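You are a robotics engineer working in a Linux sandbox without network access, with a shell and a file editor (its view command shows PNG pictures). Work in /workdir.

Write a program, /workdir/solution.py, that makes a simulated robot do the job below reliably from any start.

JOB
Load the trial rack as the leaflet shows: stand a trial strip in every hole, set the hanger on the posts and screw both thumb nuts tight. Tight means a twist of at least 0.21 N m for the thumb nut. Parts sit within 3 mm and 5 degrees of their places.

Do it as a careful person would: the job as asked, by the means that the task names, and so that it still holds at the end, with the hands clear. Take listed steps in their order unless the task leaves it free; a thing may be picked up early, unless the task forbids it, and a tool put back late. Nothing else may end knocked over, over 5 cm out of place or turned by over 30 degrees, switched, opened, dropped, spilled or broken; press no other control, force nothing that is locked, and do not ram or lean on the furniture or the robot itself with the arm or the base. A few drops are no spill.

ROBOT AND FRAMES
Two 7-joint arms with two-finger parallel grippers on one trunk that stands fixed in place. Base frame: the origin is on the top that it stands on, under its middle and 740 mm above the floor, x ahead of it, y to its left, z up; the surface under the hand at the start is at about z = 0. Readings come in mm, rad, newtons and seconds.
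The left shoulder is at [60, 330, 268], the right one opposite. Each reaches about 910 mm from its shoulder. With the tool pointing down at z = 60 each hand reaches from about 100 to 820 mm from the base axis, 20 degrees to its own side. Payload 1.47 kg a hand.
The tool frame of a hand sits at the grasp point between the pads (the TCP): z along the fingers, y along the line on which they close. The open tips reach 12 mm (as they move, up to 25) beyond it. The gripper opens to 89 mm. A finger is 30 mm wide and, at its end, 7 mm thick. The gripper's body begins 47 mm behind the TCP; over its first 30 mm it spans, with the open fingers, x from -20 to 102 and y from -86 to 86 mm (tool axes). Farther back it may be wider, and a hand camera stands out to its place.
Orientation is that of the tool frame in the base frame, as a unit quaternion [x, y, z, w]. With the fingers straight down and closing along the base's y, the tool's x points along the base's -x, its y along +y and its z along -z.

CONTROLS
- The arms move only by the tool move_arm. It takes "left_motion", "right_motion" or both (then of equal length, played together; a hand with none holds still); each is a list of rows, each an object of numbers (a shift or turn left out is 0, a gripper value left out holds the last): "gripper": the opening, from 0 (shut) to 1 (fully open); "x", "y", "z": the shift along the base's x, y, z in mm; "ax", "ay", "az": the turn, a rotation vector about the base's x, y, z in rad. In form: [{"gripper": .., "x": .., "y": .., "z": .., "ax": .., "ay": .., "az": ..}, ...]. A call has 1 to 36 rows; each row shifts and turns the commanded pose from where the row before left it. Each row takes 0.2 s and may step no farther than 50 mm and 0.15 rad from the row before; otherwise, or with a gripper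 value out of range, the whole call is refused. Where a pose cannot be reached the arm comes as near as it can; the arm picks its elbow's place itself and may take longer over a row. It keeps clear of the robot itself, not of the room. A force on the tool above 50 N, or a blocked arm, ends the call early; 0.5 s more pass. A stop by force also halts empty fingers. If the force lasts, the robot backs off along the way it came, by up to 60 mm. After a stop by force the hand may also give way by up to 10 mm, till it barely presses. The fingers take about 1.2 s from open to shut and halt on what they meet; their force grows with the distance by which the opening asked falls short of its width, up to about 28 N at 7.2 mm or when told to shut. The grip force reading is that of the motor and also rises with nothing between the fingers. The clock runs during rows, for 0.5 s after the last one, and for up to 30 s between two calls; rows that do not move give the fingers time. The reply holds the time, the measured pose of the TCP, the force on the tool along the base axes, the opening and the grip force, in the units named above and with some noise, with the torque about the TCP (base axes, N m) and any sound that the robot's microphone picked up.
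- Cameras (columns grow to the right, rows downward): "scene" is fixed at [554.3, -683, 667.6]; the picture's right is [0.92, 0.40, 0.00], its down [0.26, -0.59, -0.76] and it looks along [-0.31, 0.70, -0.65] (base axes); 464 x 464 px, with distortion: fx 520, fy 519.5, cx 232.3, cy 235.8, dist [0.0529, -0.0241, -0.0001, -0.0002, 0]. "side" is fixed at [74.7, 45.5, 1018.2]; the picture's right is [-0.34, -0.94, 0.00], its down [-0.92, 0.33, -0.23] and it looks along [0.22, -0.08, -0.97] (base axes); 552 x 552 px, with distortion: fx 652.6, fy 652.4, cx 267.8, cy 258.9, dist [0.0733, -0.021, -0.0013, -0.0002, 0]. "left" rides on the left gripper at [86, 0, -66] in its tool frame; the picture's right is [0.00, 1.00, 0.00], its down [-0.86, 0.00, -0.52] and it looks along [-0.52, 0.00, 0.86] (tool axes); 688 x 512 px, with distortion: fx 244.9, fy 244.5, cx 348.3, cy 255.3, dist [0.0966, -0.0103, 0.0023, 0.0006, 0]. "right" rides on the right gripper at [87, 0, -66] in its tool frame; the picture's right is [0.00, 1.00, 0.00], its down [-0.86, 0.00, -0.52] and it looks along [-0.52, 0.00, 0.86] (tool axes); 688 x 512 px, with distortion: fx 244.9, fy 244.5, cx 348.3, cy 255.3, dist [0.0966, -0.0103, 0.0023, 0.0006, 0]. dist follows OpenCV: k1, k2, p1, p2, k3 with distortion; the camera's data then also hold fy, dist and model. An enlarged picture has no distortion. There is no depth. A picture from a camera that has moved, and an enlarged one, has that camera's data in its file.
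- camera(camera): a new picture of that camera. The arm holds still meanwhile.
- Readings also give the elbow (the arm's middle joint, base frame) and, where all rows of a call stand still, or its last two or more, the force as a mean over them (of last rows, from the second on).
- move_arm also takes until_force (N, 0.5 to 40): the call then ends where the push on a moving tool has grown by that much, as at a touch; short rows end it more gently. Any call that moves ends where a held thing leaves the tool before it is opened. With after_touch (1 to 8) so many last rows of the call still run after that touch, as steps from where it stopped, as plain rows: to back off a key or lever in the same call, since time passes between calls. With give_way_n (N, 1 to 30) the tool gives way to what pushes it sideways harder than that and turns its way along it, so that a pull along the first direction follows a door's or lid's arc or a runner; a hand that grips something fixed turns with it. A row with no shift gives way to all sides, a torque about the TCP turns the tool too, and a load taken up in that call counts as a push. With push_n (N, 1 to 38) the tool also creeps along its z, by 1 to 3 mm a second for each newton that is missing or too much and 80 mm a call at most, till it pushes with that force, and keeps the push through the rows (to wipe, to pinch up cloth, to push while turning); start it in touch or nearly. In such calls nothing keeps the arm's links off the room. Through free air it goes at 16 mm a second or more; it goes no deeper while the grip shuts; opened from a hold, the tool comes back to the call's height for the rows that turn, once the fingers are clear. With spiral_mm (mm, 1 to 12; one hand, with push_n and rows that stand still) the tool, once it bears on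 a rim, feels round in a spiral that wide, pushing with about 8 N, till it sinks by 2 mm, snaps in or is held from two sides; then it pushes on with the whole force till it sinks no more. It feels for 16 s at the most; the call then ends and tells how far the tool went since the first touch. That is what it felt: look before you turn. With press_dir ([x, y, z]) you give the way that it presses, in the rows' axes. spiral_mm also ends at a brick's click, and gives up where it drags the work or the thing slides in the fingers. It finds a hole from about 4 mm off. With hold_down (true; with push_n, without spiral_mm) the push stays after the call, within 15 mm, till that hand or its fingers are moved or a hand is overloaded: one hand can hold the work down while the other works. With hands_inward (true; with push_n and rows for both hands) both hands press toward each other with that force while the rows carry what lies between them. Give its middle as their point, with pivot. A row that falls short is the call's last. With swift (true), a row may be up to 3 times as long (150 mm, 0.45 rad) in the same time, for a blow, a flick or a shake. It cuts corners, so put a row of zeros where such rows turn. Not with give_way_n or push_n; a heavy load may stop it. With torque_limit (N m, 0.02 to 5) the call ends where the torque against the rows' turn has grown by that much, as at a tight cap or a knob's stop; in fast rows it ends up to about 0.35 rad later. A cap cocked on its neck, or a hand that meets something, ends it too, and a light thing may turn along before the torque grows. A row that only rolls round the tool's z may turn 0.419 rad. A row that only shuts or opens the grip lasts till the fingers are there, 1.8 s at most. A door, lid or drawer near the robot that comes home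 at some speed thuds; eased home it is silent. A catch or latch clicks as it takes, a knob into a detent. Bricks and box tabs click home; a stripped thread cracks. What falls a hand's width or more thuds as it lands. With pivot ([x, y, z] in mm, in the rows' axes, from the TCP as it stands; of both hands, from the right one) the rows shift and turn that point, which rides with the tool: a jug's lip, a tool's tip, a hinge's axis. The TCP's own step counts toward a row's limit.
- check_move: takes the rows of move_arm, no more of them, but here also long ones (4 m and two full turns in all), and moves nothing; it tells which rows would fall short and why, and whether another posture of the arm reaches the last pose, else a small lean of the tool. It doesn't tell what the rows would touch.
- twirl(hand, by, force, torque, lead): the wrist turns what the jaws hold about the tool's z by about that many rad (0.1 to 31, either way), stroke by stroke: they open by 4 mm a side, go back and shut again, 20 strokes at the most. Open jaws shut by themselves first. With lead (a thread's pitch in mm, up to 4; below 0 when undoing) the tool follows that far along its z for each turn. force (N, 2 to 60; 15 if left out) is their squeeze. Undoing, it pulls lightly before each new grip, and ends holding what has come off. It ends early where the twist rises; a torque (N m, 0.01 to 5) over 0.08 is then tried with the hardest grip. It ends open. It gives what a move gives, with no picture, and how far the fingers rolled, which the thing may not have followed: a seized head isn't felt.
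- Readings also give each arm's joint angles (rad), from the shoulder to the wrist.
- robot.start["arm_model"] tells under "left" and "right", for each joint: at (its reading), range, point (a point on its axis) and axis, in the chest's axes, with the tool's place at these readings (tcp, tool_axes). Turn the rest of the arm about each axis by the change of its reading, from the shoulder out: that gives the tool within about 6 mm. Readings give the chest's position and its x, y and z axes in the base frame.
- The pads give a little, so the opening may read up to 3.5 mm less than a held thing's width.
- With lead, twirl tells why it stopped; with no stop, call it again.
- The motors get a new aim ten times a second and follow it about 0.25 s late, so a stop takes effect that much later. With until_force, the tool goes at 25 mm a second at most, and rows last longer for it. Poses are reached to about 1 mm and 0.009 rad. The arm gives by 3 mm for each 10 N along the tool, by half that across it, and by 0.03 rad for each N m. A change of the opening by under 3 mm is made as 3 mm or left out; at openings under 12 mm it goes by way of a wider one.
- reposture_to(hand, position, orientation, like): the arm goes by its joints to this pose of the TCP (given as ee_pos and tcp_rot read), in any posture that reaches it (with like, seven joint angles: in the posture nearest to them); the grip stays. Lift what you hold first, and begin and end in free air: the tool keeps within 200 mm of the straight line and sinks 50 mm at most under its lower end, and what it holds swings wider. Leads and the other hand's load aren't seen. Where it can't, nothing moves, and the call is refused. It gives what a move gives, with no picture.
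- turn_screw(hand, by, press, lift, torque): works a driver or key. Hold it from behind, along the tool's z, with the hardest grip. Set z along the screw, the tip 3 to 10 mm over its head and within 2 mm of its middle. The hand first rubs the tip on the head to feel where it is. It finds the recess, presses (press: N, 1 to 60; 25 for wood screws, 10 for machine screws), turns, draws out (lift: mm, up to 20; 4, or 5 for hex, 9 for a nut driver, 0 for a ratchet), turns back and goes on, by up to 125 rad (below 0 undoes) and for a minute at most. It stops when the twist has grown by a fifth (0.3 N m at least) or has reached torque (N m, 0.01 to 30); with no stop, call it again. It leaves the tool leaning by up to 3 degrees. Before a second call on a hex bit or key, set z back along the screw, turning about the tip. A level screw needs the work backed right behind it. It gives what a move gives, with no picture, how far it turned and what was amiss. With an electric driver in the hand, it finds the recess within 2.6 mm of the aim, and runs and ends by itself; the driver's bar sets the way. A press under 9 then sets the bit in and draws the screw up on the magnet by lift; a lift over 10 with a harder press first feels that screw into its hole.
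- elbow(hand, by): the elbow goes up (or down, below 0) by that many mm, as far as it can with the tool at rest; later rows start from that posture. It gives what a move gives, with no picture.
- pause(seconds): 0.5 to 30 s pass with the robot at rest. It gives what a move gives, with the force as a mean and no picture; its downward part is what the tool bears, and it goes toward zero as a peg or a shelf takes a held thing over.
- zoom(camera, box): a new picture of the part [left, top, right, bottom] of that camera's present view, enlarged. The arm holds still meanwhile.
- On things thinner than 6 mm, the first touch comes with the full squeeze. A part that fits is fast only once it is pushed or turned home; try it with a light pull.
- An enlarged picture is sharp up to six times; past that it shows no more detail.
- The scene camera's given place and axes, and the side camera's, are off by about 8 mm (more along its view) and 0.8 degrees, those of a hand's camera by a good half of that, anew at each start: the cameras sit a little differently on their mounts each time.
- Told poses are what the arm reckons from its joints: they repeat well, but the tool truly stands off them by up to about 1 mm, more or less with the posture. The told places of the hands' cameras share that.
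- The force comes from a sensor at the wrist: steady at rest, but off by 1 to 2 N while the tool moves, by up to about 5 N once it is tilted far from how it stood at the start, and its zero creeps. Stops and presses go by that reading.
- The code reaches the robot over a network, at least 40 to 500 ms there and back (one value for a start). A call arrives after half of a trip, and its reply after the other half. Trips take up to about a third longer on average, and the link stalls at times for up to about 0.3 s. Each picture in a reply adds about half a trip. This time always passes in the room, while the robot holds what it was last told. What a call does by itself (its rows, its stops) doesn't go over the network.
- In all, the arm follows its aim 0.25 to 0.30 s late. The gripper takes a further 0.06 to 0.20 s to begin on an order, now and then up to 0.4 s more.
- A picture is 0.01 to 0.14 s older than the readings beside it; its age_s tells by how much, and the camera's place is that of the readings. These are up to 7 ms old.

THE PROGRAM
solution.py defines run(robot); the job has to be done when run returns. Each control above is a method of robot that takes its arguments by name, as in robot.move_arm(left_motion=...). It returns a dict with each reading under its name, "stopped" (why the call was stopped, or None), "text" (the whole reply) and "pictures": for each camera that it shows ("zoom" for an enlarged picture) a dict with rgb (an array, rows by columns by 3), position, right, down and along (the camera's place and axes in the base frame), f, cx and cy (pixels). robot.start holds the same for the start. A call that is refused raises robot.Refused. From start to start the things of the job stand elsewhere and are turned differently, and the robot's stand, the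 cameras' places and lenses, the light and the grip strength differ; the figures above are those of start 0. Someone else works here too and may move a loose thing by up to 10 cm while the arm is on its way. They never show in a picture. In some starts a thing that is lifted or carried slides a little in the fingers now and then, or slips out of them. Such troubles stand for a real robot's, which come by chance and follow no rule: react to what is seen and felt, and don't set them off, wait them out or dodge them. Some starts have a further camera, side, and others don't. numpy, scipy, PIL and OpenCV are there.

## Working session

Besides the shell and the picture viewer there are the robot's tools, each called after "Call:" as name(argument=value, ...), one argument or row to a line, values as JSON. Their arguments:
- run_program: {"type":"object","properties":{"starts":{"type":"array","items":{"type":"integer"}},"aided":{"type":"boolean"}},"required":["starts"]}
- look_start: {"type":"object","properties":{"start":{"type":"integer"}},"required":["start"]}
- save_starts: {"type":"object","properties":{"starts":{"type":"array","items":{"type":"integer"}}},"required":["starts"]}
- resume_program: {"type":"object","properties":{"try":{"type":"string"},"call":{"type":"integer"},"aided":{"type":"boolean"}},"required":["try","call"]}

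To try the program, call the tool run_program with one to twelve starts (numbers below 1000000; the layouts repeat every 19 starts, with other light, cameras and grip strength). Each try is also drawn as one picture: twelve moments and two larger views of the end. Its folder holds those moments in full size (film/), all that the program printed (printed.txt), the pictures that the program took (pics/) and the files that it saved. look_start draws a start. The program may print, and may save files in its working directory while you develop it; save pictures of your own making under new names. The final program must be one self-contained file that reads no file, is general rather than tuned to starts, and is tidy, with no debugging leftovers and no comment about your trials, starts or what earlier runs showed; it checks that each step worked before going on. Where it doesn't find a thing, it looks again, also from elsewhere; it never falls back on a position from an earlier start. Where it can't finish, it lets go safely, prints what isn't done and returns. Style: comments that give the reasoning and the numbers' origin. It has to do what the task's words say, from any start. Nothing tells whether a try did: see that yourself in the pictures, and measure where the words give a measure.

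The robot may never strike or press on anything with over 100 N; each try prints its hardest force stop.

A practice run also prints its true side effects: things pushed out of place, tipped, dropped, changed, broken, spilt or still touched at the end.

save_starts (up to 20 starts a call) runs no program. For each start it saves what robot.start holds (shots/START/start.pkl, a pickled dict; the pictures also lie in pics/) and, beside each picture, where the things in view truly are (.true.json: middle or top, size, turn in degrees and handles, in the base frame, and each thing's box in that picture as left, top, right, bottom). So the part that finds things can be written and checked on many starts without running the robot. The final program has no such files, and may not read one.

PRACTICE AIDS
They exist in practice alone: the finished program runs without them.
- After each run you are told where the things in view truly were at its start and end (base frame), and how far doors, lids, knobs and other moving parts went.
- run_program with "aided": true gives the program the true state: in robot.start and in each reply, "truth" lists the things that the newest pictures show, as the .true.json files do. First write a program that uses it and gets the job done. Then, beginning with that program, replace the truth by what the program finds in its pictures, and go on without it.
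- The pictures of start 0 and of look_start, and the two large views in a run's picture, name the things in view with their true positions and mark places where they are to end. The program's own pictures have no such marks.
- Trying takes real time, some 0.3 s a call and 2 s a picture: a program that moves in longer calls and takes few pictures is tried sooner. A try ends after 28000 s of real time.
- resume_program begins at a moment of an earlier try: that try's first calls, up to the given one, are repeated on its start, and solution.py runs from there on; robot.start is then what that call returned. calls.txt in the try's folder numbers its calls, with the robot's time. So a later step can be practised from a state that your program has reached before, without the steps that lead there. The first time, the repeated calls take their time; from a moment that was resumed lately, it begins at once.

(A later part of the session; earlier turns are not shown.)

```bash
cd /workdir/runs; L(){ awk -v a=$2 -v b=$3 '$1 ~ /^[0-9]+$/{n=$1} n>=a&&n<=b' $1/log.txt | cut -c1-${4:-210}; }; declare -f L > ../L.sh; L 024_start74 52 100; echo; L 024_start57 165 215
```

```text
52 81 L rest<look<calibrate<find_rack [304.9 -69.1 329.6] 89.8 [-0.  -0.2] F 0.0 0.1 -0.2 Tz -0.02 op 88.9 q 0.6,0.5,2.6 el 77 292 563 
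53 ZOOM 14 left look<calibrate<find_rack
      fit rack [306.24 -68.3   57.78] yaw 0.3 d [ 0.34 -0.85 -2.22  0.42  0.06  0.28] share 1.00
54 83 L move<travel<calibrate<find_rack [305.2 -89.9 190.5] 89.8 [ 0.1 -0.1] F -0.2 -0.2 0.0 Tz -0.02 op 88.9 q 0.6,0.5,2.7 el 111 268 555 
55 84 L rest<look<calibrate<find_rack [305.1 -89.6 190.3] 89.8 [-0.  -0.2] F 0.0 -0.2 -0.1 Tz -0.01 op 88.9 q 0.6,0.5,2.7 el 111 268 555 
56 ZOOM 15 left look<calibrate<find_rack
      fit rack [306.08 -69.3   57.93] yaw 0.3 d [ 0.18 -1.85 -2.07  0.48 -0.07  0.31] share 1.00
      leads strip [[386, -299, 10], [352, -299, 10], [318, -300, 10], [276, -300, 10], [248, -302, 10], [214, -302, 10], [402, 171, 10], [368, 161, 10], [334, 167, 10], [299, 168, 10], [265, 163, 10], [231, 161
      leads hanger [[176, -62, 3], [265, -481, 3], [266, -520, 3]]
      leads nut [[406, 31, 14], [70, -180, 14]]
57 95 L move<travel<park<pick_up<stand_strip [289.9 419.5 330.5] 90.5 [-0.2  0.4] F -0.1 -0.1 0.0 Tz -0.01 op 88.9 q 0.1,-0.3,1.5 el -122 357 502 
58 96 L raise_elbow<park<pick_up<stand_strip [290.1 419.5 330.5] 90.5 [-0.1  0.6] F 0.1 -0.2 -0.2 Tz 0.0 op 88.9 q -0.1,-0.2,1.4 el -116 320 508 
59 check right ok
60 102 R move<travel<pick_up<stand_strip [ 386.4 -299.   198.4] 90.2 [0.2 0.2] F 0.5 -0.2 0.2 Tz -0.01 op 14.8 q 0.8,-0.6,-1.2 el -4 -435 539 
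61 103 R rest<look<find_near<pick_up<stand_strip [ 386.5 -298.7  198.7] 90.1 [0.2 0.2] F 0.0 -0.1 0.5 Tz 0.01 op 14.8 q 0.8,-0.6,-1.2 el -4 -434 539 
62 ZOOM 16 right look<find_near<pick_up<stand_strip
      fit strip [ 385.11 -302.12   15.57] yaw 90.1 d [ 1.88 -0.11  5.57  0.    0.    0.11] share 1.00
63 108 R feel<reach_in<pick_up<stand_strip [ 383.9 -301.6   87.7] 90.2 [-0.2 -0. ] F -0.1 0.2 0.2 Tz 0.0 op 14.8 q 0.8,-0.8,-1.2 el 50 -392 559 
64 109 R rest<look<pick_up<stand_strip [ 383.9 -301.7   87.7] 90.2 [-0.2 -0.1] F 0.2 0.0 0.4 Tz 0.0 op 14.8 q 0.8,-0.8,-1.2 el 50 -392 559 
65 ZOOM 17 right look<pick_up<stand_strip
      fit strip [ 384.67 -302.17   15.33] yaw 90.0 d [-0.05  0.44 -0.24  0.    0.   -0.08] share 1.00
66 110 R move<pick_up<stand_strip [ 384.9 -302.1   83.7] 90.2 [-0.2 -0. ] F -0.2 0.2 0.1 Tz 0.0 op 14.8 q 0.8,-0.8,-1.2 el 54 -388 560 
67 113 R feel<reach_in<pick_up<stand_strip [ 384.8 -302.6   33.2] 90.2 [ 0.2 -0.1] F 0.1 0.1 0.3 Tz 0.0 op 14.8 q 0.9,-0.8,-1.4 el 102 -340 563 
68 114 R grip<pick_up<stand_strip [ 384.9 -302.6   33.2] 90.2 [ 0.2 -0.2] F 0.1 0.2 0.3 Tz 0.0 op 4.6 q 0.9,-0.8,-1.4 el 102 -340 563 
69 122 R move<hand_over<stand_strip [ 329.5 -271.7  253.4] -90.2 [67.4 -0.2] F -0.3 0.2 0.1 Tz -0.05 op 4.6 q 0.3,-0.8,0.9 el -38 -400 540 
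70 123 R move<hand_over<stand_strip [ 329.8 -276.   249.4] -90.3 [89.7 -0.4] F -0.6 0.9 -0.2 Tz -0.09 op 4.6 q 0.6,-1.3,0.5 el 92 -369 561 
71 129 L move<travel<hand_over<stand_strip [ 338.5 -244.   345.9] 89.8 [-0.1 -0.4] F -0.2 -0.4 0.0 Tz 0.0 op 21.7 q 1.0,0.4,2.8 el 175 102 421 
PRINT Trying again: the left hand did not arrive.
72 130 L raise_elbow [ 338.5 -244.   345.7] 89.8 [-0.  -0.3] F 0.2 0.0 -0.1 Tz 0.0 op 21.7 q 1.0,0.4,2.8 el 175 102 422 
73 131 R raise_elbow [ 329.9 -276.   249.4] -90.3 [89.7 -0.2] F -0.5 0.3 -0.1 Tz -0.08 op 4.6 q 0.6,-1.3,0.5 el 93 -369 561 
74 137 L move<travel<park<hand_over<stand_strip [289.4 420.1 329.4] 90.4 [-0.3 -0. ] F -0.7 0.0 0.2 Tz -0.01 op 21.7 q 0.0,-0.2,1.4 el -122 343 503 
75 138 L raise_elbow<park<hand_over<stand_strip [289.8 419.8 329.8] 90.3 [-0.2  0.1] F 0.0 -0.2 0.3 Tz -0.01 op 21.7 q -0.2,-0.1,1.3 el -114 305 508 
76 143 R move<hand_over<stand_strip [ 329.9 -277.7  248.6] -90.5 [90.2 -0.7] F -0.6 0.8 0.1 Tz -0.07 op 4.6 q 0.7,-1.4,0.5 el 106 -359 561 
77 150 L move<travel<hand_over<stand_strip [ 341.6 -241.4  344.6] 90.2 [0.3 0. ] F 0.0 -0.1 0.4 Tz -0.01 op 21.7 q 1.0,0.4,2.8 el 177 101 419 
PRINT Trying again: the left hand did not arrive.
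78 150 L raise_elbow [ 341.4 -241.4  344.4] 90.2 [0.2 0.1] F -0.1 -0.1 0.2 Tz -0.01 op 21.7 q 1.0,0.4,2.8 el 177 101 418 
79 151 R raise_elbow [ 329.9 -277.1  248.6] -90.3 [90.3 -0.4] F -0.5 0.4 -0.1 Tz -0.07 op 4.6 q 0.7,-1.4,0.5 el 107 -358 561 
80 157 L move<travel<park<put_back [289.8 419.4 329.1] 89.5 [-0.2  0. ] F -0.3 0.0 0.4 Tz 0.0 op 21.7 q -0.1,-0.2,1.3 el -118 321 506 
81 158 L raise_elbow<park<put_back [290.1 419.2 329.2] 89.5 [-0.2  0.1] F 0.1 0.1 0.2 Tz -0.01 op 21.7 q -0.1,-0.2,1.3 el -118 321 507 
82 164 R move<travel<put_back [ 384.9 -302.5   82.6] 90.3 [ 0.1 -0.1] F -0.2 -0.2 -0.1 Tz 0.0 op 4.6 q 0.8,-0.8,-1.2 el 55 -389 560 
83 168 R sink<put_back [ 384.6 -302.8   33.8] 90.2 [ 0.2 -0.1] F 0.0 -0.2 0.5 Tz 0.0 op 4.6 q 0.9,-0.9,-1.4 el 102 -341 563 STOP stopped in row 18 (right hand): the force on the tool changed by as mu
84 170 R rest<sink<put_back [ 384.6 -302.7   33.8] 90.2 [ 0.2 -0.1] F 0.0 -0.1 0.4 Tz 0.0 op 4.6 q 0.9,-0.9,-1.4 el 102 -341 563 
85 171 R grip<put_back [ 384.6 -302.8   33.7] 90.2 [ 0.2 -0.1] F 0.1 -0.1 0.0 Tz 0.01 op 16.7 q 0.9,-0.9,-1.4 el 102 -341 563 
86 177 R move<travel<park<put_back [ 290.1 -419.3  329.8] -89.8 [0.4 0.2] F 0.4 -0.2 0.1 Tz 0.0 op 16.7 q -0.2,-0.1,1.3 el -112 -298 509 
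87 178 R raise_elbow<park<put_back [ 290.1 -419.4  329.6] -89.8 [0.4 0.1] F 0.0 0.0 -0.3 Tz 0.0 op 16.7 q -0.2,-0.1,1.3 el -112 -298 509 
88 check right right hand would fall short: row 9 (row 9: joint 2, 4 at its end (1 is at the shoulder); short by 47.0 mm and 0.0 rad; another posture of the arm reaches the last pose)
89 check right right hand would fall short: row 5 (row 5: joint 2, 4 at its end (1 is at the shoulder); short by 43.0 mm and 0.0 rad; another posture of the arm reaches the last pose)
90 check right ok
91 183 R move<travel<pick_up<stand_strip [ 215.5 -269.4  196.2] 86.8 [-10.    0.2] F 0.2 -0.1 -0.1 Tz 0.0 op 14.1 q 0.9,-0.2,-0.7 el -86 -527 437 
92 184 R rest<look<find_near<pick_up<stand_strip [ 215.7 -269.5  196.4] 86.6 [-9.9  0.3] F 0.2 -0.2 0.0 Tz 0.0 op 14.1 q 0.9,-0.2,-0.7 el -86 -527 437 
93 ZOOM 18 right look<find_near<pick_up<stand_strip
      fit strip [ 214.73 -306.81   15.86] yaw 87.1 d [3.48 0.44 5.86 0.   0.   0.09] share 1.00
94 190 R feel<reach_in<pick_up<stand_strip [ 215.6 -295.2   88.2] 87.3 [-9.6  0.6] F 0.1 -0.1 0.1 Tz 0.0 op 14.1 q 0.8,-0.6,-0.6 el -86 -537 424 
95 191 R rest<look<pick_up<stand_strip [ 215.6 -295.3   88. ] 87.4 [-9.8  0.6] F 0.1 -0.1 0.1 Tz 0.0 op 14.1 q 0.8,-0.6,-0.6 el -85 -537 425 
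96 ZOOM 19 right look<pick_up<stand_strip
      fit strip [ 214.79 -307.17   15.42] yaw 87.1 d [-0.36 -0.08 -0.44  0.    0.   -0.04] share 1.00
97 192 R move<pick_up<stand_strip [ 215.  -294.8   82. ] 86.8 [-9.9  0.4] F -0.5 -0.4 -0.4 Tz 0.01 op 14.1 q 0.9,-0.7,-0.6 el -71 -554 414 
98 195 R feel<reach_in<pick_up<stand_strip [ 216.3 -303.4   33.5] 87.3 [-10.    0.6] F -0.1 -0.1 -0.1 Tz 0.0 op 14.1 q 1.2,-1.5,-0.3 el 10 -610 181 
99 197 R grip<pick_up<stand_strip [ 216.3 -303.4   33.5] 87.3 [-10.    0.6] F 0.1 -0.1 0.0 Tz 0.0 op 4.6 q 1.2,-1.5,-0.3 el 10 -610 182 
100 206 R move<hand_over<stand_strip [ 328.7 -275.   251.7] -89.8 [77.6  0.3] F -0.5 0.2 0.1 Tz -0.08 op 4.6 q 0.9,-1.5,1.7 el -90 -587 279 

165 302 R move<stand_strip [344.   47.1 200.1] -89.9 [-1.2  0.2] F 0.8 0.3 -0.2 Tz -0.01 op 12.8 q 0.5,0.5,2.5 el 105 -280 558 
166 303 R move<travel<strip_stands [343.6  46.  199.8] -89.9 [0.2 0.2] F 0.4 0.2 -0.5 Tz 0.0 op 12.8 q 0.5,0.5,2.5 el 101 -283 559 
167 304 R rest<look<strip_stands [343.7  46.  199.9] -89.9 [0.2 0.2] F 0.4 0.4 -0.3 Tz 0.0 op 12.8 q 0.5,0.5,2.5 el 101 -283 559 
168 ZOOM 27 right look<strip_stands
      T trial strip (344.0, 46.0, 60.0) -90.0 90
      T trial strip (365.0, -53.0, 60.0) -9.0 90
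      T trial strip (366.0, -76.0, 60.0) -9.0 90
169 308 R move<travel<park<pick_up<set_hanger [ 289.3 -419.5  330.5] -89.8 [ 0.  -0.2] F 0.2 0.5 -0.2 Tz 0.0 op 12.8 q 0.0,-0.2,1.4 el -124 -343 502 
170 309 R raise_elbow<park<pick_up<set_hanger [ 289.3 -419.6  330.4] -89.8 [-0.2 -0. ] F 0.4 0.3 -0.3 Tz 0.0 op 12.8 q -0.2,-0.1,1.3 el -116 -308 507 
171 check right ok
172 313 R move<travel<pick_up<set_hanger [531.5 -17.5 254.1] -0.1 [ -0. -10.] F 0.2 0.6 -0.5 Tz -0.02 op 40.0 q 0.4,0.2,0.7 el 155 -275 545 
173 314 R rest<look<find_near<pick_up<set_hanger [531.7 -18.6 254. ] -0.2 [  0.1 -10. ] F 0.1 0.5 -0.6 Tz -0.01 op 40.0 q 0.4,0.2,0.7 el 155 -276 545 
174 ZOOM 28 right look<find_near<pick_up<set_hanger
175 318 R move<travel<park<pick_up<set_hanger [ 289.8 -419.9  330. ] -90.2 [-0.1 -0.4] F 0.3 0.1 -0.4 Tz 0.0 op 40.0 q -0.2,-0.1,1.3 el -116 -304 507 
176 319 R raise_elbow<park<pick_up<set_hanger [ 290.3 -420.   330. ] -90.0 [ 0.  -0.2] F 0.7 0.5 -0.5 Tz 0.0 op 40.0 q -0.2,-0.1,1.3 el -115 -305 508 
177 check right ok
178 323 R move<travel<pick_up<set_hanger [126.6 -47.4 258.7] -11.9 [0.  0.1] F 0.5 0.2 -0.3 Tz 0.0 op 40.0 q 0.6,0.5,1.2 el -98 -410 507 
179 324 R rest<look<find_near<pick_up<set_hanger [126.6 -47.5 258.8] -11.9 [0.  0.1] F 0.6 0.3 -0.1 Tz 0.01 op 40.0 q 0.6,0.5,1.2 el -98 -410 507 
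180 ZOOM 29 right look<find_near<pick_up<set_hanger
      fit hanger [124.12 -46.56   2.71] yaw 77.3 d [-1.09  1.68 -0.29  0.    0.   -0.72] share 0.98
181 check right ok
182 327 R move<find_hook<pick_up<set_hanger [135.2   5.5 226.5] 77.0 [-0.1 -0.1] F 0.4 0.2 -0.5 Tz 0.01 op 40.0 q 0.9,0.4,-0.2 el -8 -387 552 
183 328 R rest<look<find_hook<pick_up<set_hanger [135.2   5.5 226.5] 77.1 [-0.1 -0.1] F 0.4 0.3 -0.1 Tz 0.0 op 40.0 q 0.9,0.4,-0.2 el -8 -387 552 
184 ZOOM 30 right look<find_hook<pick_up<set_hanger
185 332 R move<find_hook<pick_up<set_hanger [126.8 -47.7 259.1] -11.8 [ 0.3 -0.1] F 0.5 0.5 -0.4 Tz 0.0 op 40.0 q 0.6,0.6,1.1 el -101 -410 505 
186 336 R feel<reach_in<pick_up<set_hanger [124.7 -45.3 172.5] -12.6 [-0.4  0.2] F 0.7 0.4 0.1 Tz 0.0 op 40.0 q 0.6,0.7,1.2 el -89 -397 517 
187 337 R rest<look<pick_up<set_hanger [125.  -45.4 172.7] -12.6 [-0.5  0.1] F 0.6 0.3 0.0 Tz 0.0 op 40.0 q 0.6,0.7,1.2 el -89 -397 517 
188 ZOOM 31 right look<pick_up<set_hanger
      fit hanger [124.04 -46.36   2.63] yaw -102.7 d [-0.18 -0.12 -0.08  0.    0.    0.04] share 0.98
189 338 R move<pick_up<set_hanger [124.2 -46.6 167.3] -12.6 [-0.1  0.4] F 0.4 0.4 -0.1 Tz 0.01 op 40.0 q 0.6,0.7,1.1 el -89 -398 517 
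190 342 R feel<reach_in<pick_up<set_hanger [123.4 -46.6  87.9] -12.6 [ 0.1 -0. ] F 0.6 0.4 0.0 Tz 0.01 op 40.0 q 0.6,0.8,1.2 el -53 -360 542 
191 343 R grip<pick_up<set_hanger [123.3 -46.6  87.9] -12.5 [ 0.2 -0. ] F 0.8 0.8 0.3 Tz 0.02 op 16.0 q 0.6,0.8,1.2 el -53 -360 542 
192 345 R move<travel<sight<seat<set_hanger [139.3 -40.  239.7] 2.9 [ 0.1 -0.1] F 0.1 0.7 -0.2 Tz 0.01 op 0.0 q 0.7,0.5,0.9 el -81 -405 519 STOP stopped in row 7 (right hand): the held thing left the tool; the 
193 346 R rest<move<travel<sight<seat<set_hanger [139.3 -39.9 239.8] 2.9 [ 0.2 -0.1] F 0.1 0.4 0.0 Tz 0.0 op 0.0 q 0.7,0.5,0.9 el -81 -405 519 
PRINT Trying again: the part slipped out of the right hand.
194 347 L raise_elbow [290. 420. 331.] 90.2 [-0.3 -0.2] F -0.4 0.3 -0.1 Tz 0.0 op 14.7 q -0.1,-0.2,1.3 el -117 314 507 
195 348 R raise_elbow [139.3 -39.9 239.6] 2.9 [ 0.1 -0.1] F 0.5 0.3 -0.3 Tz 0.0 op 0.0 q 1.0,0.3,1.1 el -21 -433 535 
196 351 R move<travel<hanger_sits [405.2 -20.7 294.5] 0.0 [ 0. -0.] F 0.5 0.7 -0.6 Tz 0.01 op 0.0 q 0.7,0.0,0.7 el 88 -305 563 
197 352 R rest<look<hanger_sits [403.9 -20.2 295.1] -0.0 [ 0.1 -0.1] F 0.3 0.4 -0.1 Tz 0.0 op 0.0 q 0.7,0.0,0.7 el 86 -306 564 
198 ZOOM 32 right look<hanger_sits
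      T rack hanger (124.0, -45.0, 66.0) 78.0 0
      fit hanger [354.73 -20.19 113.78] yaw 90.2 d [ 0.07 -0.4  -1.22  0.    0.16  0.05] share 0.20
199 355 R move<travel<park<pick_up<set_hanger [ 289.4 -420.2  329.7] -89.7 [0.2 0.1] F 0.1 0.5 0.3 Tz -0.01 op 0.0 q 0.1,-0.3,1.5 el -125 -366 499 
200 356 R raise_elbow<park<pick_up<set_hanger [ 290.2 -419.9  329.7] -89.7 [0.2 0.1] F 0.3 0.5 -0.4 Tz 0.01 op 0.0 q -0.0,-0.2,1.4 el -121 -339 504 
201 check right ok
202 358 R move<travel<pick_up<set_hanger [ 316.  -433.5  259. ] -63.1 [ 0.2 -0.1] F 0.2 0.1 -0.2 Tz 0.01 op 40.0 q 0.1,-0.4,1.0 el -106 -365 513 
203 359 R rest<look<find_near<pick_up<set_hanger [ 316.2 -433.   258.3] -63.2 [ 0.1 -0.2] F 0.2 0.5 0.2 Tz 0.01 op 40.0 q 0.1,-0.4,1.0 el -106 -365 513 
204 ZOOM 33 right look<find_near<pick_up<set_hanger
      fit hanger [ 314.69 -432.51    6.06] yaw 29.6 d [ 0.7  -1.08  3.06  0.    0.    2.62] share 0.24
      fit hanger [ 307.77 -465.5   -32.01] yaw 0.3 d [ -6.5    5.23 -35.01   0.     0.     0.33] share 0.20
205 361 R move<travel<park<pick_up<set_hanger [ 290.4 -419.8  330.3] -89.9 [-0.3  0.3] F 0.5 0.2 -0.3 Tz 0.0 op 40.0 q -0.0,-0.2,1.4 el -120 -335 505 
206 362 R raise_elbow<park<pick_up<set_hanger [ 290.4 -419.7  330.1] -89.9 [-0.3  0.3] F 0.2 0.4 -0.1 Tz 0.0 op 40.0 q -0.3,-0.1,1.3 el -107 -286 510 
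207 check right ok
208 364 R move<travel<pick_up<set_hanger [ 315.7 -470.5  257.8] -89.8 [ 0.2 -0.1] F 0.4 0.3 -0.4 Tz 0.0 op 40.0 q -0.3,-0.2,1.2 el -73 -297 532 
209 365 R rest<look<find_near<pick_up<set_hanger [ 315.8 -470.4  258. ] -89.8 [ 0.2 -0.1] F 0.3 0.4 -0.2 Tz 0.0 op 40.0 q -0.3,-0.2,1.2 el -74 -297 532 
210 ZOOM 34 right look<find_near<pick_up<set_hanger
      fit hanger [ 307.18 -459.03  -37.16] yaw -0.3 d [ -8.82  10.97 -40.16   0.     0.    -0.31] share 0.19
      fit hanger [ 316.03 -435.55    4.04] yaw 26.9 d [-0.33 -3.32  1.04  0.    0.   -0.12] share 0.17
211 366 R move<travel<park<overviews<note_leads<nl<next_leads<pick_up<set_hanger [ 290.  -420.2  329.2] -89.9 [-0.1 -0.1] F 0.2 0.1 0.0 Tz 0.0 op 40.0 q -0.3,-0.1,1.2 el -109 -283 509 
212 367 R raise_elbow<park<overviews<note_leads<nl<next_leads<pick_up<set_hanger [ 290.  -420.3  329.8] -90.0 [ 0. -0.] F 0.5 0.4 -0.2 Tz 0.01 op 40.0 q -0.3,-0.1,1.2 el -108 -283 509 
213 369 L move<travel<overviews<note_leads<nl<next_leads<pick_up<set_hanger [290.  419.8 329.8] 90.1 [0.2 0. ] F -0.4 0.2 -0.1 Tz 0.0 op 88.3 q -0.1,-0.1,1.3 el -117 314 507 
214 370 L rest<look<overviews<note_leads<nl<next_leads<pick_up<set_hanger [290.  419.8 329.8] 90.1 [0.2 0. ] F -0.4 0.2 0.0 Tz 0.0 op 88.3 q -0.1,-0.1,1.3 el -117 314 507 
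215 ZOOM 35 left look<overviews<note_leads<nl<next_leads<pick_up<set_hanger
```

```bash
cd /workdir/runs; . ../L.sh; for d in 024_start*; do echo $d; grep -h " grip<pick_up" $d/log.txt | head -9 | sed 's/grip<pick_up<//; s/Tz [-0-9.]* //' | cut -c1-170; done; L 024_start59 108 135
```

```text
024_start49
68 112 R stand_strip [ 398.4 -256.9   31.8] 93.1 [0.3 0.3] F -0.1 0.1 0.4 op 4.4 q 1.0,-0.7,-1.5 el 117 -310 559 
107 182 R stand_strip [ 213.5 -255.1   32.7] 87.1 [-10.2   0.4] F 0.0 -0.2 0.1 op 4.4 q 1.0,-0.7,-0.4 el 10 -473 525 
158 271 L stand_strip [196.9 213.2  33.5] -90.4 [-0.  -0.2] F -0.4 -0.2 0.0 op 4.4 q 1.5,-1.4,-0.1 el 80 616 348 
203 353 L set_hanger [156.    9.6  87.8] 176.3 [-0.1 -0.1] F -0.1 -0.1 0.0 op 15.9 q 1.5,-0.2,-1.9 el 70 340 565 
228 398 L start_nut [129.5 206.1  27.4] -60.1 [8.7 5.2] F 1.1 0.5 1.7 op 28.1 q 1.8,-1.4,0.8 el 185 584 361 
328 611 R start_nut [  40.3 -148.2   26.3] 40.2 [ 0.1 -0.5] F 0.2 0.3 0.0 op 26.0 q 2.4,-1.3,1.7 el 278 -456 427 
024_start57
68 115 R stand_strip [ 453.2 -253.4   33.6] 92.8 [-0.3 -0.2] F 0.1 -0.1 0.1 op 4.5 q 0.8,-0.6,-1.6 el 150 -278 547 
108 189 R stand_strip [ 263.6 -260.2   33.7] 89.8 [-0.4 -0.4] F 0.4 0.1 0.4 op 4.5 q 1.0,-1.0,-0.7 el 17 -474 525 
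143 258 L stand_strip [248.3 212.7  32.4] -92.1 [0.2 0.1] F -0.4 0.1 0.0 op 4.5 q 0.8,-0.4,-0.8 el 21 395 556 
191 343 R set_hanger [123.3 -46.6  87.9] -12.5 [ 0.2 -0. ] F 0.8 0.8 0.3 op 16.0 q 0.6,0.8,1.2 el -53 -360 542 
249 422 R set_hanger [123.7 -46.1  87.4] -12.2 [ 0.1 -0. ] F 0.6 0.0 0.0 op 16.0 q 0.5,1.0,1.1 el -73 -353 533 
276 472 R start_nut [216.2 -34.5  27.1] 59.7 [0.1 0.1] F 0.1 0.0 0.3 op 27.5 q 0.4,0.7,0.1 el 88 -282 561 
451 758 R start_nut [ 570.9 -228.1   27.5] -79.7 [10.2  1.8] F -0.5 0.1 2.3 op 27.5 q -0.0,0.2,1.4 el 243 -328 503 
024_start58
68 122 R stand_strip [ 385.1 -254.3   33.9] 89.7 [ 0.2 -0.2] F 0.0 0.4 -0.3 op 4.6 q 0.8,-0.6,-1.3 el 107 -324 562 
107 196 R stand_strip [ 220.  -257.4   33.2] 89.5 [-10.1   0. ] F 0.9 0.1 0.3 op 4.6 q 0.9,-0.5,-0.5 el -1 -450 534 
144 274 L stand_strip [197.8 212.9  33.6] -90.6 [0.1 0.1] F 0.5 0.8 -0.5 op 4.6 q 1.5,-1.3,-0.1 el 80 610 367 
187 360 R set_hanger [169.1 -38.7  86.9] -178.2 [0.2 0.2] F 0.2 0.6 -0.2 op 16.0 q 3.0,-1.8,-2.8 el -200 -243 384 
214 410 L start_nut [147.4 142.1  26.6] -60.3 [-0.5  0.1] F 0.2 0.8 0.3 op 27.7 q 0.9,0.4,-0.2 el -8 387 552 
304 621 R start_nut [ 114.4 -228.9   29.1] 39.9 [-15.8  19.3] F 1.1 -2.3 5.3 op 25.8 q 3.0,-1.7,-0.6 el -198 -249 392 
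024_start59
68 127 R stand_strip [ 385.8 -253.1   32.6] 90.0 [0.  0.2] F 0.1 -0.1 0.2 op 4.3 q 0.8,-0.6,-1.3 el 109 -320 561 
121 219 R stand_strip [ 210.9 -262.2   39.1] 82.4 [1.4 9.9] F 0.0 0.1 4.8 op 0.0 q 0.8,-0.7,-0.8 el -29 -462 519 
122 221 R stand_strip [ 210.7 -262.2   39.6] 82.4 [ 1.3 10. ] F -0.6 0.1 1.8 op 14.8 q 0.8,-0.7,-0.8 el -29 -463 519 
141 256 R stand_strip [ 207.3 -257.4   32.9] 82.7 [-9.8  1.1] F 0.3 -0.2 0.0 op 4.3 q 1.1,-0.9,-0.2 el 19 -512 500 
181 333 L stand_strip [204.3 215.9  34.3] -88.4 [ 0.1 -0.2] F 0.3 -0.6 -0.1 op 4.3 q 1.4,-1.2,-0.2 el 61 585 421 
232 438 R set_hanger [205.4 -51.4  87.6] 176.3 [0.2 0.1] F 0.3 -0.1 0.2 op 16.0 q 1.6,-0.5,-1.8 el 88 -376 561 
258 490 L start_nut [230.6 103.2  28. ] 180.0 [  0.  -15.3] F 0.8 0.2 0.2 op 27.6 q 1.4,-0.5,-1.3 el 85 342 564 
348 712 R start_nut [112.7 -81.1  26.9] 80.3 [ 0. -0.] F 0.3 -0.4 0.3 op 26.0 q 1.0,0.5,-0.2 el 25 -341 563 
024_start60
68 122 R stand_strip [ 434.5 -202.3   33.9] 89.8 [-0.2  0.2] F -0.2 0.3 -0.1 op 4.4 q 0.8,-0.4,-1.3 el 143 -278 549 
108 197 R stand_strip [ 264.1 -208.3   32.7] 86.8 [-0.2  0. ] F -0.1 0.0 0.2 op 4.4 q 1.1,-0.8,-0.6 el 56 -420 552 
151 277 L stand_strip [246.6 263.1  32.4] -90.2 [ 0. -0.] F -0.3 0.7 0.0 op 4.4 q 0.7,-0.7,-0.8 el -15 442 534 
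196 360 R set_hanger [186.7 -34.9  88.1] 130.0 [0.3 0. ] F 0.3 0.6 0.2 op 16.1 q 1.1,0.1,-1.1 el 46 -347 565 
223 407 L start_nut [473.    4.3  27.5] -40.0 [ 0.1 -0. ] F -0.2 0.8 -0.1 op 26.0 q 0.6,0.0,-0.0 el 206 219 503 
359 666 L start_nut [192.8 126.7  26.8] -59.8 [ 0.1 -0.1] F -0.4 1.2 0.3 op 28.1 q 1.0,0.1,-0.1 el 40 353 564 
024_start61
68 128 R stand_strip [ 435.  -203.7   33.4] 90.3 [ 0.1 -0.2] F -0.1 0.1 0.3 op 4.3 q 0.8,-0.4,-1.4 el 142 -279 549 
105 202 R stand_strip [ 299.3 -208.7   32.5] -93.5 [-0.  -0.3] F 0.2 -0.2 0.4 op 4.3 q 0.2,0.3,2.0 el 40 -318 565 
144 276 L stand_strip [248.5 263.1  33.7] -91.1 [-0.2  0.1] F -0.1 -0.1 0.1 op 4.3 q 0.9,-0.9,-0.7 el -9 472 521 
201 384 L set_hanger [203.  -10.7  87.1] -147.7 [-0.   0.5] F -0.2 0.2 0.0 op 15.9 q 1.2,-0.0,-1.4 el 72 304 564 
230 436 L start_nut [444.3 142.2  27.1] 39.9 [-6.5  7.8] F 0.1 -0.3 1.2 op 25.9 q 0.2,0.2,1.0 el 189 296 534 
321 660 R start_nut [  89.  -156.9   27. ] 79.9 [-0.  -0.3] F 0.6 -0.5 0.3 op 25.9 q 2.2,-1.6,0.8 el 268 -540 231 
024_start65
68 117 R stand_strip [ 434.4 -201.7   32.7] 90.2 [-0.1  0.2] F 0.5 -0.3 0.2 op 4.4 q 0.7,-0.4,-1.3 el 145 -282 549 
108 190 R stand_strip [ 263.8 -208.1   33.5] 87.1 [0.2 0.1] F 0.4 0.4 0.1 op 4.4 q 1.1,-0.7,-0.6 el 52 -415 553 
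145 260 L stand_strip [245.7 265.6  32.9] -94.9 [-0.  -0.3] F -0.1 0.5 -0.1 op 4.4 q 0.9,-0.9,-0.8 el -13 480 515 
190 345 L set_hanger [233.   28.6  87.6] -178.5 [-0.2  0.1] F -0.1 0.5 -0.1 op 16.1 q 1.4,-0.3,-2.0 el 78 333 565 
219 392 L start_nut [437.5  84.   31.3] -0.2 [ 0.1 10.2] F -0.7 0.2 2.7 op 27.5 q 0.4,0.1,0.5 el 199 263 523 
372 662 L start_nut [208.  192.1  26.6] -60.1 [-0.1  0.1] F -0.2 0.3 0.1 op 0.0 q 1.1,-0.6,0.1 el 39 437 545 
373 664 L start_nut [208.  192.1  26.6] -60.1 [-0.1  0.1] F 0.0 0.3 0.4 op 44.0 q 1.1,-0.6,0.1 el 39 437 545 
402 717 L start_nut [147.2 249.2  28.2] -40.0 [ 9.8 11.7] F -0.9 0.5 5.8 op 26.0 q 1.4,-1.2,0.7 el 79 588 415 
440 784 L start_nut [155.8 242.   27.5] -39.9 [6.3 7.6] F 0.0 1.2 3.4 op 26.0 q 1.5,-1.6,0.9 el 90 616 191 
024_start66
68 136 R stand_strip [ 435.3 -253.8   32.4] 90.1 [-0.3  0.5] F 0.3 -0.5 0.0 op 4.4 q 1.1,-0.9,-1.6 el 136 -265 549 
105 218 R stand_strip [ 251.6 -262.7   32.6] 90.0 [0.2 0.1] F 0.5 -0.3 -0.3 op 4.4 q 0.8,-0.8,-0.7 el -4 -459 529 
145 305 L stand_strip [247.5 212.1  31.5] -90.3 [0.3 0.3] F 0.4 0.0 -0.3 op 4.4 q 0.7,-0.2,-0.9 el 17 384 558 
187 393 R set_hanger [ 112.5 -135.7   87.1] 108.4 [0.3 0.1] F -0.1 -0.6 -0.1 op 16.0 q 1.3,-0.0,-0.6 el 12 -508 502 
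216 450 R start_nut [ 459.3 -120.    27.2] 39.9 [-0.1 -0. ] F 0.0 0.2 -0.2 op 27.2 q 0.4,0.1,-0.2 el 185 -274 532 
322 694 L start_nut [599.  236.5  28. ] 99.7 [-14.6  -2.5] F -0.1 -0.9 2.0 op 27.9 q 0.0,0.1,1.5 el 251 321 496 
024_start70
68 111 R stand_strip [ 384.2 -352.9   31.9] -89.6 [-0.1 -0.1] F 0.0 -0.4 0.1 op 4.3 q -0.6,0.5,1.5 el 102 -326 563 
102 182 R stand_strip [ 217.3 -359.5   32.3] -92.7 [0.3 9.8] F 0.0 -0.7 0.3 op 4.3 q 0.7,-1.2,2.2 el -101 -517 435 
130 256 L stand_strip [196.6 112.4  33.2] -90.8 [-0.3  0.2] F 0.1 -0.2 -0.6 op 4.3 q 1.0,-0.0,-0.6 el 49 353 565 
196 364 R stand_strip [ 383.  -352.8   32.9] -89.5 [ 0.1 -0.4] F 0.0 -0.4 0.4 op 4.3 q -0.2,0.2,1.5 el 100 -330 563 
224 433 R stand_strip [ 350.4 -352.9   31.4] -94.5 [-0.2  0.2] F 0.0 -0.3 0.3 op 4.3 q -0.1,-0.0,1.6 el 73 -332 565 
252 503 R stand_strip [ 316.2 -353.5   32.3] -94.5 [0.2 0.1] F 0.3 -0.2 0.4 op 4.3 q -0.1,-0.0,1.5 el 37 -328 565 
280 572 R stand_strip [ 286.9 -352.5   32.6] -89.4 [ 0.2 -0.3] F 0.2 -0.4 0.5 op 4.3 q -0.5,0.6,1.1 el 5 -263 553 
024_start73
68 118 R stand_strip [ 354.6 -351.9   32.7] -82.5 [0.2 0. ] F -0.2 0.3 0.2 op 4.4 q -0.2,0.1,1.3 el 76 -325 565 
102 190 R stand_strip [ 177.6 -358.7   33.3] -91.8 [ 1.1 25. ] F -0.5 0.5 -0.3 op 5.2 q -0.2,0.1,1.5 el -10 -312 557 
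130 263 L stand_strip [148.7 113.1  33.3] -91.1 [-0.1 -0.1] F 0.5 0.1 0.1 op 4.4 q 1.2,0.0,-0.4 el 39 378 561 
186 359 R stand_strip [ 355.9 -354.2   32.5] -82.1 [0.3 0.2] F -0.5 0.7 -0.2 op 4.4 q -0.1,0.0,1.3 el 77 -331 565 
214 429 R stand_strip [ 301.4 -352.9   32.1] -94.5 [ 0. -0.] F -0.5 0.1 0.0 op 4.4 q -0.0,-0.1,1.6 el 20 -332 563 
242 500 R stand_strip [ 266.8 -352.6   33.7] -94.2 [-0.2 -0.1] F -0.3 0.3 0.2 op 4.4 q -0.3,0.3,1.4 el -29 -293 550 
270 570 R stand_strip [ 237.2 -356.    33.8] -84.0 [ 0.  -0.2] F 0.1 -0.2 0.3 op 4.4 q 0.6,-1.4,2.1 el -144 -538 327 
024_start74
68 114 R stand_strip [ 384.9 -302.6   33.2] 90.2 [ 0.2 -0.2] F 0.1 0.2 0.3 op 4.6 q 0.9,-0.8,-1.4 el 102 -340 563 
99 197 R stand_strip [ 216.3 -303.4   33.5] 87.3 [-10.    0.6] F 0.1 -0.1 0.0 op 4.6 q 1.2,-1.5,-0.3 el 10 -610 182 
128 283 L stand_strip [197.8 164.4  34.1] -90.5 [ 0.3 -0.2] F 0.3 -0.1 0.1 op 4.6 q 0.9,0.0,-0.7 el 8 390 555 
183 377 R stand_strip [ 385.  -301.6   33.4] 90.2 [-0.3 -0.2] F -0.4 -0.3 -0.2 op 4.6 q 0.8,-0.7,-1.4 el 102 -336 563 
212 455 R stand_strip [ 350.9 -302.1   33.2] -94.9 [ 0.2 -0.1] F -0.5 -0.2 -0.4 op 4.6 q -0.3,0.5,1.6 el 69 -307 565 
240 523 R stand_strip [ 317.  -302.6   33. ] -94.5 [0.3 0.2] F -0.7 -0.2 -0.3 op 4.6 q -0.2,0.4,1.6 el 35 -302 563 
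268 590 R stand_strip [ 275.8 -304.2   33.6] -95.1 [0.2 0.1] F -0.6 -0.5 -0.4 op 4.6 q -0.1,0.4,1.5 el -21 -299 553 
024_start75
68 116 R stand_strip [ 383.5 -251.2   33.7] 89.7 [ 0. -0.] F 0.1 -0.1 -0.4 op 4.4 q 0.6,-0.4,-1.3 el 106 -321 562 
107 188 R stand_strip [ 212.4 -258.9   33.5] 85.1 [0.8 9.8] F 0.4 0.1 0.3 op 4.4 q 0.9,-0.8,-0.8 el -11 -467 523 
144 262 L stand_strip [196.1 214.8  32.4] -90.8 [-0.1  0.1] F 0.4 -0.4 0.3 op 4.4 q 1.4,-1.4,-0.1 el 76 616 348 
189 346 R set_hanger [182.4 -39.   87.2] 158.1 [0.1 0.1] F 0.4 0.0 0.1 op 16.0 q 1.2,-0.0,-1.6 el 52 -354 565 
219 393 R start_nut [426.6  -3.8  27.1] 39.7 [ 0.1 -0.1] F 0.0 0.4 -0.5 op 28.0 q 0.7,0.0,0.1 el 184 -226 518 
308 592 L start_nut [ 92.3 113.   28.2] -80.0 [-0.1  0.2] F -0.1 -0.8 -0.2 op 26.0 q 1.2,0.4,-0.2 el 16 388 557 
108 197 L move<travel<park<pick_up<stand_strip [289.1 419.9 329.4] 90.2 [-0.1 -0.2] F 0.3 -0.1 -0.3 Tz -0.01 op 12.7 q -0.1,-0.2,1.4 el -122 330 504 
109 198 L raise_elbow<park<pick_up<stand_strip [289.5 419.8 329.1] 90.2 [-0.1 -0.1] F 0.2 -0.2 0.2 Tz 0.0 op 12.7 q -0.4,-0.0,1.2 el -103 267 509 
110 check right right hand would fall short: row 8 (row 8: joint 2, 4 at its end (1 is at the shoulder); short by 33.0 mm and 0.0 rad; another posture of the arm reaches the last pose)
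111 check right right hand would fall short: row 5 (row 5: joint 2, 4, 7 at its end (1 is at the shoulder); short by 38.0 mm and 0.0 rad; another posture of the arm reaches the last pose
112 check right ok
113 204 R move<travel<pick_up<stand_strip [ 237.5 -265.4  195.3] 81.1 [1.7 9.9] F 0.3 0.1 0.1 Tz 0.0 op 14.8 q 0.8,-0.5,-0.8 el -75 -508 464 
114 206 R rest<look<find_near<pick_up<stand_strip [ 237.5 -265.5  195.3] 80.9 [1.7 9.9] F 0.2 0.1 0.0 Tz 0.0 op 14.8 q 0.8,-0.5,-0.8 el -75 -508 464 
115 ZOOM 20 right look<find_near<pick_up<stand_strip
      fit strip [ 206.13 -261.19   14.21] yaw 82.4 d [ 1.18 -1.12  4.21  0.    0.    1.43] share 1.00
116 211 R feel<reach_in<pick_up<stand_strip [ 218.8 -263.1   86.4] 82.4 [ 1.3 10. ] F 0.2 -0.1 0.2 Tz 0.0 op 14.8 q 0.8,-0.6,-0.8 el -64 -491 486 
117 213 R rest<look<pick_up<stand_strip [ 218.8 -263.2   86.5] 82.4 [ 1.3 10. ] F 0.2 -0.2 0.2 Tz -0.01 op 14.8 q 0.8,-0.6,-0.8 el -65 -491 485 
118 ZOOM 21 right look<pick_up<stand_strip
      fit strip [ 205.99 -261.17   15.18] yaw 82.3 d [ 0.    0.15  0.97  0.    0.   -0.09] share 1.00
119 214 R move<pick_up<stand_strip [ 217.8 -262.6   82.3] 82.4 [ 1.3 10. ] F 0.1 0.1 0.1 Tz 0.01 op 14.8 q 0.8,-0.6,-0.8 el -63 -489 488 
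120 217 R feel<reach_in<pick_up<stand_strip [ 211.  -261.6   37.3] 82.5 [1.4 9.9] F 0.2 0.6 0.3 Tz 0.0 op 14.8 q 0.8,-0.7,-0.8 el -26 -461 521 STOP stopped in row 11 (right hand): the force on the tool changed 
121 219 R grip<pick_up<stand_strip [ 210.9 -262.2   39.1] 82.4 [1.4 9.9] F 0.0 0.1 4.8 Tz 0.0 op 0.0 q 0.8,-0.7,-0.8 el -29 -462 519 
122 221 R grip<pick_up<stand_strip [ 210.7 -262.2   39.6] 82.4 [ 1.3 10. ] F -0.6 0.1 1.8 Tz -0.03 op 14.8 q 0.8,-0.7,-0.8 el -29 -463 519 
PRINT Trying again: the strip was not gripped squarely.
123 222 L raise_elbow [289.3 419.8 329.3] 90.2 [-0.1 -0.2] F 0.5 0.0 -0.1 Tz 0.0 op 12.7 q -0.4,-0.0,1.2 el -103 267 509 
124 223 R raise_elbow [ 211.3 -262.2   39.7] 82.5 [1.4 9.9] F 0.5 1.6 1.3 Tz 0.01 op 14.8 q 0.7,-0.6,-0.9 el -34 -448 525 
125 229 R move<travel<strip_stands [315.3 -53.2 198. ] -90.3 [ 0.2 -0. ] F 0.3 -0.1 -0.2 Tz -0.01 op 14.8 q 0.3,0.5,2.3 el 9 -322 561 
126 230 R rest<look<strip_stands [315.2 -53.2 197.9] -90.2 [ 0.3 -0. ] F 0.3 0.0 0.0 Tz -0.01 op 14.8 q 0.3,0.5,2.3 el 8 -322 561 
127 ZOOM 22 right look<strip_stands
      T trial strip (206.0, -261.0, 14.0) -97.0 0
128 234 R move<travel<park<pick_up<stand_strip [ 289.7 -420.8  330.8] -90.2 [0.2 0.2] F 0.2 -0.2 0.3 Tz -0.01 op 14.8 q -0.0,-0.2,1.4 el -121 -339 504 
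129 235 R raise_elbow<park<pick_up<stand_strip [ 290.5 -419.2  329.8] -89.9 [-0.1  0.2] F 0.2 -0.3 0.1 Tz 0.0 op 14.8 q -0.2,-0.1,1.3 el -109 -292 510 
130 check right right hand would fall short: row 9 (row 9: joint 2, 4 at its end (1 is at the shoulder); short by 32.0 mm and 0.0 rad; another posture of the arm reaches the last pose)
131 check right right hand would fall short: row 5 (row 5: joint 2, 4 at its end (1 is at the shoulder); short by 33.0 mm and 0.0 rad; another posture of the arm reaches the last pose)
132 check right ok
133 241 R move<travel<pick_up<stand_strip [ 210.  -229.5  201.1] 82.4 [-9.7  1.4] F 0.1 -0.4 0.0 Tz -0.02 op 14.8 q 0.9,-0.1,-0.6 el -78 -496 473 
134 243 R rest<look<find_near<pick_up<stand_strip [ 210.  -229.7  201.2] 82.2 [-9.7  1.4] F 0.4 -0.2 0.2 Tz -0.01 op 14.8 q 0.9,-0.1,-0.6 el -78 -496 473 
135 ZOOM 23 right look<find_near<pick_up<stand_strip
      fit strip [ 206.68 -260.24   15.82] yaw 82.4 d [ 0.02 -0.39  1.61  0.    0.    1.36] share 1.00
```

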